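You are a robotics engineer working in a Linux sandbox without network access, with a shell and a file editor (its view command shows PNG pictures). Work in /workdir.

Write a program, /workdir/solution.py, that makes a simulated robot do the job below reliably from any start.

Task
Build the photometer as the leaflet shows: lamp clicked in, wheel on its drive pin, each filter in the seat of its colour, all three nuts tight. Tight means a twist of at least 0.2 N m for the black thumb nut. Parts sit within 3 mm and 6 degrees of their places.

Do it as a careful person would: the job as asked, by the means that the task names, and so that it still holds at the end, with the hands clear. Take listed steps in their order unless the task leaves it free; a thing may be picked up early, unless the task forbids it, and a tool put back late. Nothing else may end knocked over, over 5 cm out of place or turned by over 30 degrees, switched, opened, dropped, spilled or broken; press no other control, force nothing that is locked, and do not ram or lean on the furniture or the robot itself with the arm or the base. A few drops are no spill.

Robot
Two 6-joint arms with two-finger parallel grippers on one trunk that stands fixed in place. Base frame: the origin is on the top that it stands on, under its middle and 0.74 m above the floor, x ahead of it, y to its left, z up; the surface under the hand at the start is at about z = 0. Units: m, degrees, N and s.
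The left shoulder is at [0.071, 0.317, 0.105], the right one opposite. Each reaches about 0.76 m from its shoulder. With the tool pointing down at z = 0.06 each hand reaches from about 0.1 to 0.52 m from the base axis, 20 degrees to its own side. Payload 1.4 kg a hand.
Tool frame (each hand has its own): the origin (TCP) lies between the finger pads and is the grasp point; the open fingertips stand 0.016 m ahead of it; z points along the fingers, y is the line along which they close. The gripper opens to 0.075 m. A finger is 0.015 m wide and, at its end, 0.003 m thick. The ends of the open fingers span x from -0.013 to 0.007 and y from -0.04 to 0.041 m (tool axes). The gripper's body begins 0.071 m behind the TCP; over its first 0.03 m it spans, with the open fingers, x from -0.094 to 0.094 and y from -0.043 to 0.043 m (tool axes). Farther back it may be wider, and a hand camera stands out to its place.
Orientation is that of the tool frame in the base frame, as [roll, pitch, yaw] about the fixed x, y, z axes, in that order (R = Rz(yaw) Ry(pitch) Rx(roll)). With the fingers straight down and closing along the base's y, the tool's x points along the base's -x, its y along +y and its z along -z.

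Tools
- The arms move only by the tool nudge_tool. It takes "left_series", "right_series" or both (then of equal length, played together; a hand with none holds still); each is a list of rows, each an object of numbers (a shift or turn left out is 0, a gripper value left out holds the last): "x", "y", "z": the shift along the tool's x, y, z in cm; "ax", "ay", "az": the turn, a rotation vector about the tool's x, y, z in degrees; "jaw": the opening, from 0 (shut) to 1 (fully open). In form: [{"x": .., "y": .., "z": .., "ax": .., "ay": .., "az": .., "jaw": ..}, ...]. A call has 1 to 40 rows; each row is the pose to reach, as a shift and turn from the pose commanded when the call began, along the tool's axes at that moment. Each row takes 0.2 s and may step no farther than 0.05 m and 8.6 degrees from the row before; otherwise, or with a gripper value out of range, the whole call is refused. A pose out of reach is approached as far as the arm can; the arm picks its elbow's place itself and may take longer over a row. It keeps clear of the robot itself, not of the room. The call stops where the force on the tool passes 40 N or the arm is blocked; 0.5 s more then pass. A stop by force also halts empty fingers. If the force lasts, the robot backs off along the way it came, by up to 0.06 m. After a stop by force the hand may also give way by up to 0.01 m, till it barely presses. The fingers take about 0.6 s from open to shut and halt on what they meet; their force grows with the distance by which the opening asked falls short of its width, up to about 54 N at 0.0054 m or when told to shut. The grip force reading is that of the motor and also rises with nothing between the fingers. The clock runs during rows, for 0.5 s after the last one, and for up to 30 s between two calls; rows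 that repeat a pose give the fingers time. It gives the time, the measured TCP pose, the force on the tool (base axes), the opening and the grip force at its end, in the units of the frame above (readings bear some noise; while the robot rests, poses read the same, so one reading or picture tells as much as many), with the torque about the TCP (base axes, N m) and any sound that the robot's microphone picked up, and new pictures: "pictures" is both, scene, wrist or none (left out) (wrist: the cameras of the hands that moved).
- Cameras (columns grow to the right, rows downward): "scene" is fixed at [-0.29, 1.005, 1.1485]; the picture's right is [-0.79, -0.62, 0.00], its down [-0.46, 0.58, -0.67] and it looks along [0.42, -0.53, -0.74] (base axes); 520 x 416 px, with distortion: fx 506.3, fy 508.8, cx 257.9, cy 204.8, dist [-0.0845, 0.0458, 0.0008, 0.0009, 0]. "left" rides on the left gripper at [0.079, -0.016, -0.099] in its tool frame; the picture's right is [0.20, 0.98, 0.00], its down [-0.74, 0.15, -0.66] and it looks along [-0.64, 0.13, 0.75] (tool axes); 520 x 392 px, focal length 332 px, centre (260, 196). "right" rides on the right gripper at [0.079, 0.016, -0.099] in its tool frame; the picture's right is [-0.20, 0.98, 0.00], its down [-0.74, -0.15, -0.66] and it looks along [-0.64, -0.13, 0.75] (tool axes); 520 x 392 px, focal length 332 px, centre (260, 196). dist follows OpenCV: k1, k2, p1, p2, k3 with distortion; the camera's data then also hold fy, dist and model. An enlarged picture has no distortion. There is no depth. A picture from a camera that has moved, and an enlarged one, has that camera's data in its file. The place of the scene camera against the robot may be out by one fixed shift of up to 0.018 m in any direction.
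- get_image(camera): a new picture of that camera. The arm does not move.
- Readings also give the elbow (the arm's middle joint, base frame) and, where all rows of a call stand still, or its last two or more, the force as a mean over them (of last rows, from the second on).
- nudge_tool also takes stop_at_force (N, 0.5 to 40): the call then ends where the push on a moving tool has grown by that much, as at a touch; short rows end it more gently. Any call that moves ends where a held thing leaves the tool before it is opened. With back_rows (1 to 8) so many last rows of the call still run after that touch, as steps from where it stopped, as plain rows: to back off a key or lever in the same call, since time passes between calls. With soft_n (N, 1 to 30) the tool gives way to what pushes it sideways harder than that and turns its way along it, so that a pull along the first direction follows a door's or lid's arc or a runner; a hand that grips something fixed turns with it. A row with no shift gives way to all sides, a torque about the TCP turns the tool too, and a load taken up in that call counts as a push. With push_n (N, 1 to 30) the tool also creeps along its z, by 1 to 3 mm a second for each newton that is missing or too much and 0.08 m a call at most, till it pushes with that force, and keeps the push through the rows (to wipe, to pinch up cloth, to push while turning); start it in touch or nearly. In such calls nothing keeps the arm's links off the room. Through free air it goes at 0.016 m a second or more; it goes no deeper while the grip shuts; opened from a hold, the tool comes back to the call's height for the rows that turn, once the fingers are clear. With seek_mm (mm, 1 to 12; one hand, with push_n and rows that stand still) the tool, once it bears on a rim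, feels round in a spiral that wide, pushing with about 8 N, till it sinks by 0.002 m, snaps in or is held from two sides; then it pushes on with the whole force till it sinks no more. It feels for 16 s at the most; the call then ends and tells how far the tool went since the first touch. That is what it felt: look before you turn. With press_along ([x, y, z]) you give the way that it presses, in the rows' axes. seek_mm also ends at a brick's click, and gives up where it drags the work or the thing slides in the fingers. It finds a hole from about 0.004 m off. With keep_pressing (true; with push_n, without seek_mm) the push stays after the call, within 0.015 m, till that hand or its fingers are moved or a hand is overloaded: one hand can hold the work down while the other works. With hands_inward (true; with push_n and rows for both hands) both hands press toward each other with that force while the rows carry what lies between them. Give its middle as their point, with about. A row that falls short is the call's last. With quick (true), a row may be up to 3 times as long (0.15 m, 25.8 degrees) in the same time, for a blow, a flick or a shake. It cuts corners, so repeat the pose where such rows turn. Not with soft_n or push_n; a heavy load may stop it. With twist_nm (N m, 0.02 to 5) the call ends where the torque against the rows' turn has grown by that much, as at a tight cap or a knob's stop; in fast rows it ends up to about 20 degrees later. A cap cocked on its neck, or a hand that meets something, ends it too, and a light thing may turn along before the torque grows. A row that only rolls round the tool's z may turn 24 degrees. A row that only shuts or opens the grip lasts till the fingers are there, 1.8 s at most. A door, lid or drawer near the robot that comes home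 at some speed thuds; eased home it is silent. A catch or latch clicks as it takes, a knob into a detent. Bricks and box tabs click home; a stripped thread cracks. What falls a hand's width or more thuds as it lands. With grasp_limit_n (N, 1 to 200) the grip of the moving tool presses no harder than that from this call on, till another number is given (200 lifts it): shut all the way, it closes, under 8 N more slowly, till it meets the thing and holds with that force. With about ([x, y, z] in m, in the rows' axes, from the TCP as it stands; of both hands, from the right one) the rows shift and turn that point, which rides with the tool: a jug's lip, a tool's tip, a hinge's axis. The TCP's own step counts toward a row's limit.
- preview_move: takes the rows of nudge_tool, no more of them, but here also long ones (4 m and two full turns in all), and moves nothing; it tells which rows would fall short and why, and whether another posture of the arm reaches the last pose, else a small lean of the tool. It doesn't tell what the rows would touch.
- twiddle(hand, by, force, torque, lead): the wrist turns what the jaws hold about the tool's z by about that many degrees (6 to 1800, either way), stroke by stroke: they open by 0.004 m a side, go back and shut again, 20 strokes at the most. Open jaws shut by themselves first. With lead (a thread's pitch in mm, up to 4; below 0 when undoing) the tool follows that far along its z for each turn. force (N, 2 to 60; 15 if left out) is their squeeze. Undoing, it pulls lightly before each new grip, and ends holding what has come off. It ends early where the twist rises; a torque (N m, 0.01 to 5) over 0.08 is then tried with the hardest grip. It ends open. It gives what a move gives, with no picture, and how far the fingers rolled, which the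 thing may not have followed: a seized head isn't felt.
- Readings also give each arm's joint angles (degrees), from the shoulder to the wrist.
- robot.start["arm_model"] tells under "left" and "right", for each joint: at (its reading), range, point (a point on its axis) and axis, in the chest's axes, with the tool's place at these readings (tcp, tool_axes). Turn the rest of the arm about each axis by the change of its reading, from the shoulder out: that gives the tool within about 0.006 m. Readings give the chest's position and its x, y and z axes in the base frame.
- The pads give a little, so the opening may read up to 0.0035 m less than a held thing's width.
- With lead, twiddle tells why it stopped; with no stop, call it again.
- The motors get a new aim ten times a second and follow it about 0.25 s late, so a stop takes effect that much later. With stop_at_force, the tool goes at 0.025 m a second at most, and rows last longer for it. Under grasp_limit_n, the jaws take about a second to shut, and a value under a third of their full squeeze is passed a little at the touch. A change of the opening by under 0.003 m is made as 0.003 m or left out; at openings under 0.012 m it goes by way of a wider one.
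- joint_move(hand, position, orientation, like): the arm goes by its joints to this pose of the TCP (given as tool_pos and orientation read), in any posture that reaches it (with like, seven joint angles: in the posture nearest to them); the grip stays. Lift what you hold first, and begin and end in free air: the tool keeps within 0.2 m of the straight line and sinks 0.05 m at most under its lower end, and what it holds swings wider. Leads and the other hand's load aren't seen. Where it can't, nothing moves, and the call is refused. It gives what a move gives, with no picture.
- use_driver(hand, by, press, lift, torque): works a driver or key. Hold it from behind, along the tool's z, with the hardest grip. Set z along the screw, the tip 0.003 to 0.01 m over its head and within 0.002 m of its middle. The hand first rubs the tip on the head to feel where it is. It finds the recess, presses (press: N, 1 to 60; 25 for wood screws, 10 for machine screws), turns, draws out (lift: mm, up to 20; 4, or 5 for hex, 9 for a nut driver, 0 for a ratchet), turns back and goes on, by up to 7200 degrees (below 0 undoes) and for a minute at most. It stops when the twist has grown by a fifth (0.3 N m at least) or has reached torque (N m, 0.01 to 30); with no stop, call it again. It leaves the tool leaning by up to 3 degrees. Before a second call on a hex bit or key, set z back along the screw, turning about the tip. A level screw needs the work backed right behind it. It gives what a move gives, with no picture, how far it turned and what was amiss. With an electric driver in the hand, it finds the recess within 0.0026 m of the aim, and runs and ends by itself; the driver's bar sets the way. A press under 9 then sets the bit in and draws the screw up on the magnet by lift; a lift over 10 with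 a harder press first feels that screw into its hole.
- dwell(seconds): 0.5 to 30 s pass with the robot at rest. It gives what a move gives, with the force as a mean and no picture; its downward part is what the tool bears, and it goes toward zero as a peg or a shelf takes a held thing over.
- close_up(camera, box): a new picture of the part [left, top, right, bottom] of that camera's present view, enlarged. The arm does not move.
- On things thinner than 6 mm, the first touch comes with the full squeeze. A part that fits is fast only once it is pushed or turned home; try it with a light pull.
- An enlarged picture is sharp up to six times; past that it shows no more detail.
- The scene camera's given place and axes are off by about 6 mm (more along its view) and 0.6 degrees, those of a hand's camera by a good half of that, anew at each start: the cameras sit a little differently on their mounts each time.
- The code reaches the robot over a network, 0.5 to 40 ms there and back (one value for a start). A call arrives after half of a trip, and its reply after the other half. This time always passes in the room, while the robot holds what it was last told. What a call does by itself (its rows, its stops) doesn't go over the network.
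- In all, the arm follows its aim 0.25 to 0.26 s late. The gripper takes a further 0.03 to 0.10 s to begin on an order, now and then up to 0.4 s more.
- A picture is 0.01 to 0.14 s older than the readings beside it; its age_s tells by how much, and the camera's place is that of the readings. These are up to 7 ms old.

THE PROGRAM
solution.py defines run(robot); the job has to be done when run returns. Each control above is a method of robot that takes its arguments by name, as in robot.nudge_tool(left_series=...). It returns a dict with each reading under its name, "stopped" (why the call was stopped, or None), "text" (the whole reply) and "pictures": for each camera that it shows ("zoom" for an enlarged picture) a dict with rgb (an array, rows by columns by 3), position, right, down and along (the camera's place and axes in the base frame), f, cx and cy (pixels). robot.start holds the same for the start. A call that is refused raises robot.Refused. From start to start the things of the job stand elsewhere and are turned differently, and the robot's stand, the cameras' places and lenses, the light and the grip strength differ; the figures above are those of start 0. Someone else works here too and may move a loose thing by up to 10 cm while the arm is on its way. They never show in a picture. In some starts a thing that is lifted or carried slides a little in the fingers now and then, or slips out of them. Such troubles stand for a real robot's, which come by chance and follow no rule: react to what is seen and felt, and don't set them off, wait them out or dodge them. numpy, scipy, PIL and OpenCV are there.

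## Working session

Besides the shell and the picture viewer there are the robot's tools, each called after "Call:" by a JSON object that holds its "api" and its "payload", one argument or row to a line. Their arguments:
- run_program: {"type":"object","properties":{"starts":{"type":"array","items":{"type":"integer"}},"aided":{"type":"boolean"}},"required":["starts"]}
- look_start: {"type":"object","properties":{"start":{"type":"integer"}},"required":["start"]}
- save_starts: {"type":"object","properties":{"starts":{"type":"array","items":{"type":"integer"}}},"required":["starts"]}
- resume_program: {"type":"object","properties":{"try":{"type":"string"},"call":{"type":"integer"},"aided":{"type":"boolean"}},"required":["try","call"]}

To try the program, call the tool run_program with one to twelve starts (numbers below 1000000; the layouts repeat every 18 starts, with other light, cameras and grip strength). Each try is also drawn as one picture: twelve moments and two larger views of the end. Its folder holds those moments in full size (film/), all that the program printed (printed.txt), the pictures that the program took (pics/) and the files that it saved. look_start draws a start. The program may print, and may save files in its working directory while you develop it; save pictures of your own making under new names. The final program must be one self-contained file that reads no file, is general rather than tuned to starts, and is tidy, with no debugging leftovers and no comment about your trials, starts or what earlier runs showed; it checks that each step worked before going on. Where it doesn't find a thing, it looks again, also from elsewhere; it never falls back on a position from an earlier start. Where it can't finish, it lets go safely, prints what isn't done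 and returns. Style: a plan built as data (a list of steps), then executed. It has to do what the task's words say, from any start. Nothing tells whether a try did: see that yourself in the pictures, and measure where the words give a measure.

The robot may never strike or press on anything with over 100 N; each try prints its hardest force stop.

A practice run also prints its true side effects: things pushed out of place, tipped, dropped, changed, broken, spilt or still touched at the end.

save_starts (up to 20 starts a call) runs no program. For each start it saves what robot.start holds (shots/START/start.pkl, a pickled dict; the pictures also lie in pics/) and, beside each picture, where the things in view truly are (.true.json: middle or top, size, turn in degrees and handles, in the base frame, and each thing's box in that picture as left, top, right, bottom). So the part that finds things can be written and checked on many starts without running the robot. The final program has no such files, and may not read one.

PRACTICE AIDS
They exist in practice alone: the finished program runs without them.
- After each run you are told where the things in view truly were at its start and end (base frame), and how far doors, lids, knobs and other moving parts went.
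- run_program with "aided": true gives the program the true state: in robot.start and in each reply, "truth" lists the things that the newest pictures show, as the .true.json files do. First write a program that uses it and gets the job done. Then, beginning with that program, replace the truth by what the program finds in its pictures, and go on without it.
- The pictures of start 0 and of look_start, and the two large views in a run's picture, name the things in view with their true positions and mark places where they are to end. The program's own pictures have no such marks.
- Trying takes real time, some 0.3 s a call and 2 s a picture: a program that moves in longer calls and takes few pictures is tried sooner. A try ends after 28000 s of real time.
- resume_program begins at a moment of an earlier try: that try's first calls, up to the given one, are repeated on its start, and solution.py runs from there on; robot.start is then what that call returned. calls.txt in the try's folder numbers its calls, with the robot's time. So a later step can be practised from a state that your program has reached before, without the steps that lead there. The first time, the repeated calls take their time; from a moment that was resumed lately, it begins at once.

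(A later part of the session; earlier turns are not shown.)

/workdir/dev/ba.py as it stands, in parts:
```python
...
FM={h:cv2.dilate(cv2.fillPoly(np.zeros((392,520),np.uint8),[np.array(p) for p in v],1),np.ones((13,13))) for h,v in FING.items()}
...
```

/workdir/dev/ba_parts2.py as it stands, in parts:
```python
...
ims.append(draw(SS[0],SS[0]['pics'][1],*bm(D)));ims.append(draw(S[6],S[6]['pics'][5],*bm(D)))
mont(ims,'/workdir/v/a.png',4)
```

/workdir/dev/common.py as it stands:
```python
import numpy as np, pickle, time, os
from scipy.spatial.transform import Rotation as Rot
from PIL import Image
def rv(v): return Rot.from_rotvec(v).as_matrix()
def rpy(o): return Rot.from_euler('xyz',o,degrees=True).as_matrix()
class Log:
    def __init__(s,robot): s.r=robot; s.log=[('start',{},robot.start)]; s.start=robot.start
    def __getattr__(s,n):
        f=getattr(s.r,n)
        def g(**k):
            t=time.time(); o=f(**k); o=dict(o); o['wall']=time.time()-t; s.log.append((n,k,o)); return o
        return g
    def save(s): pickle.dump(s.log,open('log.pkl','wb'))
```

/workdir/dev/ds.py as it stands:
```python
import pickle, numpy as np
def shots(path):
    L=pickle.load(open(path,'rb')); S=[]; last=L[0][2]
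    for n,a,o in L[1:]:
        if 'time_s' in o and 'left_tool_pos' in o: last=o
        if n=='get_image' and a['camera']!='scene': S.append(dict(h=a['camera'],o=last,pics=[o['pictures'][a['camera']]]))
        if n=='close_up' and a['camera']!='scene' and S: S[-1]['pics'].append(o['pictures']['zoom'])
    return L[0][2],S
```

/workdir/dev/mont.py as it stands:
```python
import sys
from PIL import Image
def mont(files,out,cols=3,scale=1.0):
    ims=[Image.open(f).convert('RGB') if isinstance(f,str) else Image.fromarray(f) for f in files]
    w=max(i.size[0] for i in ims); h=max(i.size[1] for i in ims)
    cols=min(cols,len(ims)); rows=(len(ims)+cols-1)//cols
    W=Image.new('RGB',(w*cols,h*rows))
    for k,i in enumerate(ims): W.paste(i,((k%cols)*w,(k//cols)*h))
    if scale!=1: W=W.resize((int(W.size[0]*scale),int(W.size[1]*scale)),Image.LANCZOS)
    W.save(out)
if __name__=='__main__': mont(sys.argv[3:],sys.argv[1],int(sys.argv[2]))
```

```bash
mkdir -p /workdir/dev/src; cd /workdir/dev; cat > k1.py <<'E'
"""ideal planar arm model (mm, radians)"""
import numpy as np
from scipy.spatial.transform import Rotation
inv=np.linalg.inv
def rx(a): return rot(0,a)
def ry(a): return rot(1,a)
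def rz(a): return rot(2,a)
def rot(axis,a):
    a=np.asarray(a,float);i,j=(axis+1)%3,(axis+2)%3
    T=np.zeros(a.shape+(4,4));T[...,3,3]=T[...,axis,axis]=1
    T[...,i,i]=T[...,j,j]=np.cos(a);T[...,j,i]=np.sin(a);T[...,i,j]=-np.sin(a);return T
def shift(x=0,y=0,z=0):
    p=np.stack(np.broadcast_arrays(x,y,z),-1);T=np.zeros(p.shape[:-1]+(4,4))+np.eye(4);T[...,:3,3]=p;return T
def pose(R,p): T=np.eye(4);T[:3,:3]=R;T[:3,3]=p;return T
class Chain:
    def __init__(s,m,chest):
        P=1000*(np.array(m['point'])+chest);A=np.array(m['axis']);at=np.radians(m['at'])
        s.axis=P[0,:2];s.sh=np.array([np.hypot(*(P[1]-P[0])[:2]),P[1,2]])
        W=P[5]+A[5]*np.dot(P[6]-P[5],A[5])
        s.L=np.linalg.norm([P[3]-P[1],P[4]-P[3],W-P[4]],axis=1)
        f=P[4]-P[3];s.bend=at[1]+at[3]-np.arctan2(np.hypot(*f[:2]),f[2])
        s.off=np.array(m['tool_axes'])@(1000*(np.array(m['tcp'])+chest)-W)
    def fk(s,q):
        q=np.asarray(q);a=np.cumsum(q[...,1:4],-1)-[0,s.bend,0]
        return shift(*s.axis)@rz(q[...,0])@shift(s.sh[0]+np.sin(a)@s.L,0,s.sh[1]+np.cos(a)@s.L)@ry(a[...,2])@rx(q[...,4])@rz(q[...,5])@shift(*s.off)
    def ik(s,T):
        W=(T@shift(*-s.off))[...,:3,3]-[*s.axis,s.sh[1]];az=np.arctan2(W[...,1],W[...,0]);M=rz(-az)@T
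        ph=np.arctan2(M[...,0,2],M[...,2,2])%(2*np.pi)
        r=np.hypot(W[...,0],W[...,1])-s.sh[0]-s.L[2]*np.sin(ph);z=W[...,2]-s.L[2]*np.cos(ph)
        e=np.arccos(np.clip((r*r+z*z-s.L[0]**2-s.L[1]**2)/(2*s.L[0]*s.L[1]),-1,1))
        q1=np.arctan2(r,z)-np.arctan2(s.L[1]*np.sin(e),s.L[0]+s.L[1]*np.cos(e))
        return np.stack([az,q1,e+s.bend,ph-q1-e-s.bend,-np.arcsin(np.clip(M[...,1,2],-1,1)),np.arctan2(M[...,1,0],M[...,1,1])],-1)
def reading(o,h): return pose(Rotation.from_euler('xyz',o[h+'_orientation'],degrees=True).as_matrix(),1000*np.array(o[h+'_tool_pos']))
E
python3 - <<'E'
import pickle,numpy as np
from k1 import *
np.set_printoptions(precision=2,suppress=True,linewidth=170)
for s in (0,3,7,11):
  S=pickle.load(open(f'/workdir/shots/{s}/start.pkl','rb'))
  for h in('left','right'):
    c=Chain(S['arm_model'][h],S['chest position']);print(c.axis,c.sh,c.L,np.degrees(c.bend),c.off)
    q=c.ik(reading(S,h));print('  ',np.degrees(q),S[h+'_joint angles'],abs(c.fk(q)-reading(S,h)).max())
L=pickle.load(open('/workdir/runs/006_start7/log.pkl','rb'))
c=Chain(L[0][2]['arm_model']['right'],L[0][2]['chest position'])
E=np.array([np.degrees(c.ik(reading(o,'right')))-np.array(o['right_joint angles'])[[0,1,3,4,5,6]]*[1,1,1,1,1,1] for n,a,o in L if 'right_tool_pos' in o])
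print(E.mean(0),E.std(0))
print(L[1][2]['right_tool_pos'],L[1][2]['right_orientation'],L[1][2]['right_joint angles'])
E
```

```text
[ 60. 300.] [ 20.  105.1] [263.97 252.29  73.98] 13.761739158057694 [ 44.05   0.04 166.32]
   [57.85 22.35 79.9  77.65 -0.41 57.35] [-57.9, 22.3, 0.0, 79.9, 77.6, 90.4, -57.3] 2.842170943040401e-14
[  60. -300.] [ 20.  105.1] [264.02 252.21  73.98] 13.77414412705664 [ 44.01   0.03 166.33]
   [ 0.18 24.77 73.02 81.91 -0.4   0.58] [0.2, 24.8, 0.0, 72.9, 82.0, 89.7, 0.6] 5.684341886080802e-14
[ 60.1 300.3] [ 19.96 105.  ] [264.06 252.23  73.97] 13.75703163067327 [ 43.99  -0.05 166.28]
   [ 59.     1.16 102.11  77.05  -0.51  58.4 ] [-59.0, 1.2, 0.0, 102.0, 77.1, 90.5, -58.4] 8.526512829121202e-14
[  60.1 -299.7] [ 20. 105.] [264.06 252.23  74.05] 13.749339477202325 [ 43.94   0.01 166.28]
   [ 0.12 24.82 72.82 81.95 -0.49  0.72] [0.2, 24.9, 0.0, 72.8, 82.0, 89.5, 0.8] 5.684341886080802e-14
[ 59.9 300. ] [ 20.  104.8] [264.06 252.18  73.99] 13.749295991190957 [ 43.94   0.04 166.31]
   [-0.29 24.95 71.93 82.71  0.59 -0.79] [0.3, 24.9, 0.0, 72.0, 82.6, 89.4, 0.8] 5.684341886080802e-14
[  59.9 -300. ] [ 20.  104.8] [264.06 252.19  73.93] 13.75893767908526 [ 43.99   0.05 166.31]
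   [ 0.27 24.86 72.82 81.82 -0.39  0.67] [0.3, 24.9, 0.0, 72.9, 81.8, 89.6, 0.6] 5.684341886080802e-14
[ 59.9 300.2] [ 20.04 105.  ] [264.   252.27  74.  ] 13.766346823385954 [ 43.97   0.04 166.33]
   [62.09 21.17 80.91 77.88 -0.36 61.49] [-62.1, 21.3, 0.0, 80.7, 78.0, 90.3, -61.5] 1.1368683772161603e-13
[  59.9 -299.8] [ 20. 105.] [264.01 252.24  73.92] 13.761908317613036 [ 44.02   0.   166.36]
   [ 0.17 24.9  72.74 82.06 -0.5   0.57] [0.2, 24.9, 0.0, 72.7, 82.1, 89.5, 0.6] 1.7694179454963432e-16
[ -0.     0.03  -0.08   0.04 -90.    -0.  ] [0.04 0.05 0.08 0.05 0.04 0.05]
[0.3234, -0.296, 0.1495] [179.5, 0.7, 179.8] [0.5, 7.3, 0.0, 91.1, 80.9, 89.6, 0.7]
```

```bash
cd /workdir/dev; cat > foot.py <<'E'
import pickle,numpy as np,cv2
from k1 import *
from ba import FM
np.set_printoptions(precision=2,suppress=True,linewidth=170)
S=pickle.load(open('/workdir/shots/7/start.pkl','rb'))
h='right';c=Chain(S['arm_model'][h],S['chest position']);p=S['pictures'][h]
E=inv(reading(S,h))@pose(np.c_[p['right'],p['down'],p['along']],1000*np.array(p['position']))
ims=[]
for q in ([0,-10,75,85,0,110],[0,-10,75,85,0,-110],[0,-10,75,85,-20,-110],[0,-10,75,85,20,-110],[0,-15,85,85,0,-110],[0,-15,85,85,20,-110],[0,-10,100,87,0,0],[0,-15,85,87,0,0]):
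    T=c.fk(np.radians(q));C=T@E
    xs,ys=np.meshgrid(np.arange(-100,900,3),np.arange(150,-750,-3));P=np.stack([xs,ys,0*xs,0*xs+1],-1)@inv(C).T
    u=260+331.6*P[...,0]/P[...,2];v=196+331.6*P[...,1]/P[...,2];ok=(P[...,2]>0)&(u>0)&(u<519)&(v>0)&(v<391)
    ok&=FM[h][np.clip(v,0,391).astype(int),np.clip(u,0,519).astype(int)]==0
    d=np.linalg.norm(P[...,:3],axis=-1);im=np.zeros(u.shape+(3,),np.uint8);im[ok]=cv2.applyColorMap(np.clip((d-300)/2,0,255).astype(np.uint8),cv2.COLORMAP_JET)[ok]
    f=lambda P:(int((P[0]+100)/3),int((150-P[1])/3))
    for r in(100,300,500):cv2.circle(im,f([60,-300]),r//3,(255,255,255))
    cv2.circle(im,f(C[:2,3]),4,(255,0,255),-1);cv2.circle(im,f(T[:2,3]),4,(255,255,255),-1);cv2.putText(im,str(q),(2,12),0,.4,(255,255,255))
    print(q,T[:3,3],C[:3,3]);ims.append(im)
from mont import mont
mont(ims,'/workdir/v/a.png',4)
E
python3 foot.py
```

```text
[0, -10, 75, 85, 0, 110] [ 363.89 -258.68  322.22] [ 349.45 -190.23  428.64]
[0, -10, 75, 85, 0, -110] [ 363.81 -341.36  322.18] [ 325.22 -419.95  414.65]
[0, -10, 75, 85, -20, -110] [ 365.87 -281.98  318.61] [ 343.71 -389.83  382.62]
[0, -10, 75, 85, 20, -110] [ 351.73 -395.74  343.11] [ 302.69 -435.61  453.68]
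[0, -15, 85, 85, 0, -110] [ 336.35 -341.36  288.61] [ 305.96 -419.95  384.1 ]
[0, -15, 85, 85, 20, -110] [ 326.13 -395.74  310.52] [ 286.91 -435.61  424.94]
[0, -10, 100, 87, 0, 0] [ 247.64 -299.95  182.61] [ 164.31 -285.11  277.77]
[0, -15, 85, 87, 0, 0] [ 274.6  -299.95  261.67] [ 163.75 -285.11  322.59]
```

View /workdir/v/a.png

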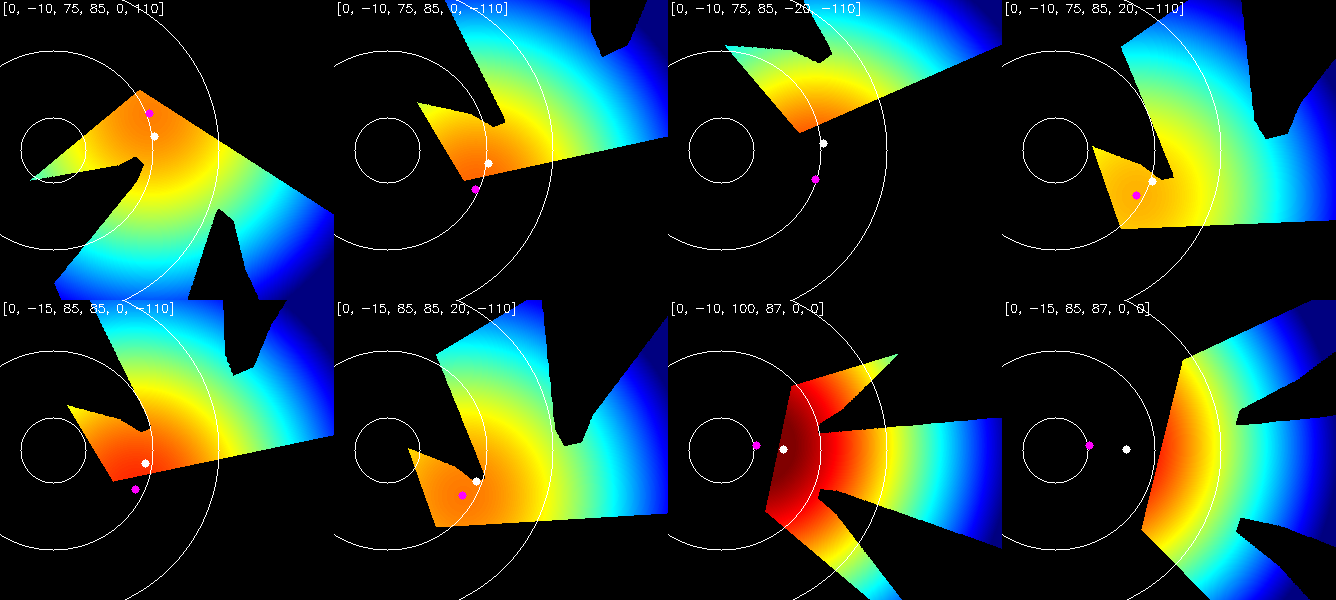

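```bash
cd /workdir; cat > solution.py <<'E'
import sys; sys.path.insert(0,'/workdir/dev')
from k1 import *
from common import Log
import time
def run(robot):
    r=Log(robot);t0=time.time()
    try:
        C={h:Chain(r.start['arm_model'][h],r.start['chest position']) for h in('left','right')}
        cmd={h:C[h].ik(reading(r.start,h)) for h in C}
        def swing(goals):
            n=2
            while True:
                S={};worst=0
                for h,g in goals.items():
                    m=np.array([-1,1,1,1,-1,-1]) if h=='left' else 1
                    T=C[h].fk(np.linspace(cmd[h],np.radians(g)*m,n+1));D=inv(T[:-1])@T[1:]
                    worst=max(worst,np.linalg.norm(D[:,:3,3],axis=1).max()/46,np.degrees(Rotation.from_matrix(D[:,:3,:3]).magnitude()).max()/8.3)
                    D=inv(T[0])@T[1:]
                    S[h+'_series']=[dict(zip(['x','y','z','ax','ay','az'],map(float,np.r_[d[:3,3]/10,Rotation.from_matrix(d[:3,:3]).as_rotvec(degrees=True)]))) for d in D]
                if worst<=1: break
                n+=1
            o=r.nudge_tool(**S)
            if o['stopped'] or 'reach' in o['text'] or 'meet' in o['text']: print(goals,o['stopped'],[l for l in o['text'].split('\n') if 'reach' in l or 'meet' in l])
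            for h,g in goals.items(): cmd[h]=np.radians(g)*(np.array([-1,1,1,1,-1,-1]) if h=='left' else 1)
        def shoot(h):
            r.get_image(camera=h)
            for b in([0,0,260,196],[260,0,520,196],[130,196,390,392]): r.close_up(camera=h,box=b)
        a0={h:np.degrees(cmd[h][0])*(-1 if h=='left' else 1) for h in C}
        swing({h:[a0[h],-10,75,85,0,0] for h in C})
        swing({h:[-50,-10,75,85,0,110] for h in C})
        r.get_image(camera='scene')
        for h in C:
            for az in(-50,-20,10,40):
                if az!=-50: swing({h:[az,-10,75,85,0,110]})
                shoot(h)
            swing({h:[30,-15,85,85,0,0]})
            for az in(55,20,-15,-50):
                swing({h:[az,-15,85,85,10,-110]});shoot(h)
        print('wall',time.time()-t0)
    finally: r.save()
E
```

```text
(no output)
```

Call:
{"api": "run_program", "payload": {
  "starts": [18,19,20,21,22,23],
  "aided": true
}}

```text
start 18: the program ran to its end; ended at 39 s after 83 calls; force stops 0; side effects: none; picture: runs/009_start18/film.png
truly, at the start (base frame, m): white lamp diffuser middle [0.372, -0.059, 0.011], turned -126.0 degrees; filter wheel middle [0.441, 0.468, 0.01], turned -36.0 degrees; red colour filter middle [0.238, 0.467, 0.012], turned -74.0 degrees; orange colour filter middle [0.174, 0.5, 0.012], turned -74.0 degrees; yellow colour filter middle [0.21, 0.563, 0.012], turned -74.0 degrees; green colour filter middle [0.202, 0.404, 0.012], turned -74.0 degrees; blue colour filter middle [0.252, 0.419, 0.012], turned -74.0 degrees; purple colour filter middle [0.188, 0.452, 0.012], turned -74.0 degrees; white colour filter middle [0.224, 0.515, 0.012], turned -74.0 degrees; spacer tube middle [0.343, -0.1, 0.028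], turned -126.0 degrees; spacer tube middle [0.314, -0.14, 0.028], turned -126.0 degrees; blue vial bridge middle [0.463, -0.283, 0.012], turned 89.0 degrees; brown standard vial middle [0.5, -0.063, 0.027], turned -14.0 degrees; black sensor hood middle [0.361, 0.668, 0.031], turned 41.0 degrees; brass lamp plug middle [0.359, 0.012, 0.012], turned -126.0 degrees; black thumb nut middle [0.33, -0.029, 0.012], turned -126.0 degrees
truly, at the end (base frame, m): white lamp diffuser middle [0.372, -0.059, 0.011], turned -126.0 degrees; filter wheel middle [0.441, 0.468, 0.01], turned -36.0 degrees; red colour filter middle [0.238, 0.467, 0.012], turned -74.0 degrees; orange colour filter middle [0.174, 0.5, 0.012], turned -74.0 degrees; yellow colour filter middle [0.21, 0.563, 0.012], turned -74.0 degrees; green colour filter middle [0.202, 0.404, 0.012], turned -74.0 degrees; teal colour filter middle [0.16, 0.548, 0.012], turned -74.0 degrees; blue colour filter middle [0.252, 0.419, 0.012], turned -74.0 degrees; purple colour filter middle [0.188, 0.452, 0.012], turned -74.0 degrees; white colour filter middle [0.224, 0.515, 0.012], turned -74.0 degrees; spacer tube middle [0.343, -0.1, 0.028], turned -126.0 degrees; spacer tube middle [0.314, -0.14, 0.028], turned -126.0 degrees; blue vial bridge middle [0.463, -0.283, 0.012], turned 89.0 degrees; brown standard vial middle [0.5, -0.063, 0.027], turned -14.0 degrees; black sensor hood middle [0.361, 0.668, 0.031], turned 41.0 degrees; brass lamp plug middle [0.359, 0.012, 0.012], turned -126.0 degrees
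wall 69.71951127052307

start 19: the program ran to its end; ended at 41 s after 83 calls; force stops 0; side effects: none; picture: runs/009_start19/film.png
truly, at the start (base frame, m): white lamp diffuser middle [0.241, -0.338, 0.011], turned -57.0 degrees; filter wheel middle [0.438, 0.147, 0.01], turned -33.0 degrees; red colour filter middle [0.289, 0.119, 0.012], turned -91.0 degrees; orange colour filter middle [0.238, 0.17, 0.012], turned -91.0 degrees; yellow colour filter middle [0.291, 0.219, 0.012], turned -91.0 degrees; green colour filter middle [0.236, 0.07, 0.012], turned -91.0 degrees; teal colour filter middle [0.239, 0.22, 0.012], turned -91.0 degrees; blue colour filter middle [0.287, 0.069, 0.012], turned -91.0 degrees; purple colour filter middle [0.237, 0.12, 0.012], turned -91.0 degrees; white colour filter middle [0.29, 0.169, 0.012], turned -91.0 degrees; spacer tube middle [0.269, -0.38, 0.028], turned -57.0 degrees; spacer tube middle [0.296, -0.422, 0.028], turned -57.0 degrees; blue vial bridge middle [0.421, -0.309, 0.012], turned -7.0 degrees; brown standard vial middle [0.486, -0.372, 0.027], turned -98.0 degrees; black sensor hood middle [0.136, 0.068, 0.031], turned -43.0 degrees; brass lamp plug middle [0.171, -0.324, 0.012], turned -57.0 degrees
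truly, at the end (base frame, m): white lamp diffuser middle [0.241, -0.338, 0.011], turned -57.0 degrees; filter wheel middle [0.438, 0.147, 0.01], turned -33.0 degrees; red colour filter middle [0.289, 0.119, 0.012], turned -91.0 degrees; orange colour filter middle [0.238, 0.17, 0.012], turned -91.0 degrees; yellow colour filter middle [0.291, 0.219, 0.012], turned -91.0 degrees; green colour filter middle [0.236, 0.07, 0.012], turned -91.0 degrees; teal colour filter middle [0.239, 0.22, 0.012], turned -91.0 degrees; blue colour filter middle [0.287, 0.069, 0.012], turned -91.0 degrees; purple colour filter middle [0.237, 0.12, 0.012], turned -91.0 degrees; white colour filter middle [0.29, 0.169, 0.012], turned -91.0 degrees; spacer tube middle [0.269, -0.38, 0.028], turned -57.0 degrees; spacer tube middle [0.296, -0.422, 0.028], turned -57.0 degrees; blue vial bridge middle [0.421, -0.309, 0.012], turned -7.0 degrees; brown standard vial middle [0.486, -0.372, 0.027], turned -98.0 degrees; black sensor hood middle [0.136, 0.068, 0.031], turned -43.0 degrees; brass lamp plug middle [0.171, -0.324, 0.012], turned -57.0 degrees
wall 70.28788089752197

start 20: the program ran to its end; ended at 39 s after 83 calls; force stops 0; side effects: none; picture: runs/009_start20/film.png
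truly, at the start (base frame, m): white lamp diffuser middle [0.336, -0.205, 0.011], turned -123.0 degrees; filter wheel middle [0.448, 0.318, 0.01], turned 2.0 degrees; red colour filter middle [0.297, 0.276, 0.012], turned -94.0 degrees; orange colour filter middle [0.248, 0.329, 0.012], turned -94.0 degrees; yellow colour filter middle [0.303, 0.375, 0.012], turned -94.0 degrees; green colour filter middle [0.242, 0.229, 0.012], turned -94.0 degrees; teal colour filter middle [0.252, 0.379, 0.012], turned -94.0 degrees; blue colour filter middle [0.294, 0.226, 0.012], turned -94.0 degrees; purple colour filter middle [0.245, 0.279, 0.012], turned -94.0 degrees; white colour filter middle [0.3, 0.326, 0.012], turned -94.0 degrees; spacer tube middle [0.309, -0.247, 0.028], turned -123.0 degrees; spacer tube middle [0.281, -0.289, 0.028], turned -123.0 degrees; blue vial bridge middle [0.221, -0.389, 0.012], turned 80.0 degrees; brown standard vial middle [0.477, -0.015, 0.027], turned -90.0 degrees; black sensor hood middle [0.161, 0.418, 0.031], turned 10.0 degrees; brass lamp plug middle [0.32, -0.135, 0.012], turned -123.0 degrees
truly, at the end (base frame, m): white lamp diffuser middle [0.336, -0.205, 0.011], turned -123.0 degrees; filter wheel middle [0.448, 0.318, 0.01], turned 2.0 degrees; red colour filter middle [0.297, 0.276, 0.012], turned -94.0 degrees; orange colour filter middle [0.248, 0.329, 0.012], turned -94.0 degrees; yellow colour filter middle [0.303, 0.375, 0.012], turned -94.0 degrees; green colour filter middle [0.242, 0.229, 0.012], turned -94.0 degrees; teal colour filter middle [0.252, 0.379, 0.012], turned -94.0 degrees; blue colour filter middle [0.294, 0.226, 0.012], turned -94.0 degrees; purple colour filter middle [0.245, 0.279,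 0.012], turned -94.0 degrees; white colour filter middle [0.3, 0.326, 0.012], turned -94.0 degrees; spacer tube middle [0.309, -0.247, 0.028], turned -123.0 degrees; spacer tube middle [0.281, -0.289, 0.028], turned -123.0 degrees; blue vial bridge middle [0.221, -0.389, 0.012], turned 80.0 degrees; brown standard vial middle [0.477, -0.015, 0.027], turned -90.0 degrees; black sensor hood middle [0.161, 0.418, 0.031], turned 10.0 degrees; brass lamp plug middle [0.32, -0.135, 0.012], turned -123.0 degrees
wall 71.67910623550415

start 21: the program ran to its end; ended at 41 s after 83 calls; force stops 0; side effects: none; picture: runs/009_start21/film.png
truly, at the start (base frame, m): white lamp diffuser middle [0.191, -0.03, 0.011], turned -88.0 degrees; filter wheel middle [0.443, 0.45, 0.01], turned -35.0 degrees; red colour filter middle [0.287, 0.474, 0.012], turned -85.0 degrees; orange colour filter middle [0.231, 0.52, 0.012], turned -85.0 degrees; yellow colour filter middle [0.279, 0.574, 0.012], turned -85.0 degrees; green colour filter middle [0.239, 0.42, 0.012], turned -85.0 degrees; teal colour filter middle [0.227, 0.57, 0.012], turned -85.0 degrees; blue colour filter middle [0.291, 0.424, 0.012], turned -85.0 degrees; purple colour filter middle [0.235, 0.47, 0.012], turned -85.0 degrees; white colour filter middle [0.283, 0.524, 0.012], turned -85.0 degrees; spacer tube middle [0.193, -0.08, 0.028], turned -88.0 degrees; spacer tube middle [0.195, -0.13, 0.028], turned -88.0 degrees; blue vial bridge middle [0.541, -0.021, 0.012], turned 110.0 degrees; brown standard vial middle [0.407, -0.213, 0.027], turned -144.0 degrees; black sensor hood middle [0.49, 0.622, 0.031], turned -27.0 degrees; brass lamp plug middle [0.138, 0.018, 0.012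], turned -88.0 degrees
truly, at the end (base frame, m): white lamp diffuser middle [0.191, -0.03, 0.011], turned -88.0 degrees; filter wheel middle [0.443, 0.45, 0.01], turned -35.0 degrees; red colour filter middle [0.287, 0.474, 0.012], turned -85.0 degrees; orange colour filter middle [0.231, 0.52, 0.012], turned -85.0 degrees; yellow colour filter middle [0.279, 0.574, 0.012], turned -85.0 degrees; green colour filter middle [0.239, 0.42, 0.012], turned -85.0 degrees; teal colour filter middle [0.227, 0.57, 0.012], turned -85.0 degrees; blue colour filter middle [0.291, 0.424, 0.012], turned -85.0 degrees; purple colour filter middle [0.235, 0.47, 0.012], turned -85.0 degrees; white colour filter middle [0.283, 0.524, 0.012], turned -85.0 degrees; spacer tube middle [0.193, -0.08, 0.028], turned -88.0 degrees; spacer tube middle [0.195, -0.13, 0.028], turned -88.0 degrees; blue vial bridge middle [0.541, -0.021, 0.012], turned 110.0 degrees; brown standard vial middle [0.407, -0.213, 0.027], turned -144.0 degrees; black sensor hood middle [0.49, 0.622, 0.031], turned -27.0 degrees; brass lamp plug middle [0.138, 0.018, 0.012], turned -88.0 degrees
wall 74.05618214607239

start 22: the program ran to its end; ended at 38 s after 83 calls; force stops 0; side effects: none; picture: runs/009_start22/film.png
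truly, at the start (base frame, m): filter wheel middle [0.46, 0.253, 0.01], turned -46.0 degrees; red colour filter middle [0.296, 0.24, 0.012], turned -90.0 degrees; orange colour filter middle [0.244, 0.29, 0.012], turned -90.0 degrees; yellow colour filter middle [0.296, 0.34, 0.012], turned -90.0 degrees; green colour filter middle [0.244, 0.19, 0.012], turned -90.0 degrees; teal colour filter middle [0.244, 0.34, 0.012], turned -90.0 degrees; blue colour filter middle [0.296, 0.19, 0.012], turned -90.0 degrees; purple colour filter middle [0.244, 0.24, 0.012], turned -90.0 degrees; white colour filter middle [0.296, 0.29, 0.012], turned -90.0 degrees; spacer tube middle [0.326, -0.353, 0.028], turned -86.0 degrees; blue vial bridge middle [0.591, -0.277, 0.012], turned -49.0 degrees; brown standard vial middle [0.473, -0.198, 0.027], turned 120.0 degrees; black sensor hood middle [0.216, 0.435, 0.031], turned -23.0 degrees; black thumb nut middle [0.267, -0.257, 0.012], turned -86.0 degrees; black thumb nut middle [0.271, -0.307, 0.012], turned -86.0 degrees; black thumb nut middle [0.274, -0.357, 0.012], turned -86.0 degrees
truly, at the end (base frame, m): white lamp diffuser middle [0.319, -0.253, 0.011], turned -86.0 degrees; filter wheel middle [0.46, 0.253, 0.01], turned -46.0 degrees; red colour filter middle [0.296, 0.24, 0.012], turned -90.0 degrees; orange colour filter middle [0.244, 0.29, 0.012], turned -90.0 degrees; yellow colour filter middle [0.296, 0.34, 0.012], turned -90.0 degrees; green colour filter middle [0.244, 0.19, 0.012], turned -90.0 degrees; teal colour filter middle [0.244, 0.34, 0.012], turned -90.0 degrees; blue colour filter middle [0.296, 0.19, 0.012], turned -90.0 degrees; purple colour filter middle [0.244, 0.24, 0.012], turned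 -90.0 degrees; white colour filter middle [0.296, 0.29, 0.012], turned -90.0 degrees; spacer tube middle [0.323, -0.303, 0.028], turned -86.0 degrees; spacer tube middle [0.326, -0.353, 0.028], turned -86.0 degrees; blue vial bridge middle [0.591, -0.277, 0.012], turned -49.0 degrees; brown standard vial middle [0.473, -0.198, 0.027], turned 120.0 degrees; black sensor hood middle [0.216, 0.435, 0.031], turned -23.0 degrees; brass lamp plug middle [0.264, -0.207, 0.012], turned -86.0 degrees
wall 68.8134274482727

start 23: the program ran to its end; ended at 39 s after 83 calls; force stops 0; side effects: none; picture: runs/009_start23/film.png
truly, at the start (base frame, m): white lamp diffuser middle [0.285, -0.37, 0.011], turned -75.0 degrees; filter wheel middle [0.381, 0.118, 0.01], turned 11.0 degrees; red colour filter middle [0.201, 0.12, 0.012], turned -85.0 degrees; orange colour filter middle [0.145, 0.165, 0.012], turned -85.0 degrees; green colour filter middle [0.154, 0.065, 0.012], turned -85.0 degrees; blue colour filter middle [0.206, 0.07, 0.012], turned -85.0 degrees; purple colour filter middle [0.149, 0.115, 0.012], turned -85.0 degrees; spacer tube middle [0.298, -0.419, 0.028], turned -75.0 degrees; spacer tube middle [0.311, -0.467, 0.028], turned -75.0 degrees; blue vial bridge middle [0.441, -0.344, 0.012], turned -12.0 degrees; brown standard vial middle [0.536, -0.397, 0.027], turned -100.0 degrees; black sensor hood middle [0.45, 0.313, 0.031], turned -89.0 degrees; brass lamp plug middle [0.222, -0.335, 0.012], turned -75.0 degrees; black thumb nut middle [0.235, -0.383, 0.012], turned -75.0 degrees; black thumb nut middle [0.248, -0.432, 0.012], turned -75.0 degrees; black thumb nut middle [0.26, -0.48, 0.012], turned -75.0 degrees
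truly, at the end (base frame, m): white lamp diffuser middle [0.285, -0.37, 0.011], turned -75.0 degrees; filter wheel middle [0.381, 0.118, 0.01], turned 11.0 degrees; red colour filter middle [0.201, 0.12, 0.012], turned -85.0 degrees; yellow colour filter middle [0.192, 0.219, 0.012], turned -85.0 degrees; blue colour filter middle [0.206, 0.07, 0.012], turned -85.0 degrees; white colour filter middle [0.197, 0.169, 0.012], turned -85.0 degrees; spacer tube middle [0.298, -0.419, 0.028], turned -75.0 degrees; spacer tube middle [0.311, -0.467, 0.028], turned -75.0 degrees; blue vial bridge middle [0.441, -0.344, 0.012], turned -12.0 degrees; brown standard vial middle [0.536, -0.397, 0.027], turned -100.0 degrees; black sensor hood middle [0.45, 0.313, 0.031], turned -89.0 degrees; brass lamp plug middle [0.222, -0.335, 0.012], turned -75.0 degrees; black thumb nut middle [0.235, -0.383, 0.012], turned -75.0 degrees; black thumb nut middle [0.248, -0.432, 0.012], turned -75.0 degrees; black thumb nut middle [0.26, -0.48, 0.012], turned -75.0 degrees; steel parts tray middle [0.267, -0.401, 0.006], turned -75.0 degrees
wall 68.96163630485535
```

```bash
ls /workdir/runs
```

```text
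002_start1
003_start7
004_start7
005_start7
006_start7
007_start7
008_start7
009_start18
009_start19
009_start20
009_start21
009_start22
009_start23
```

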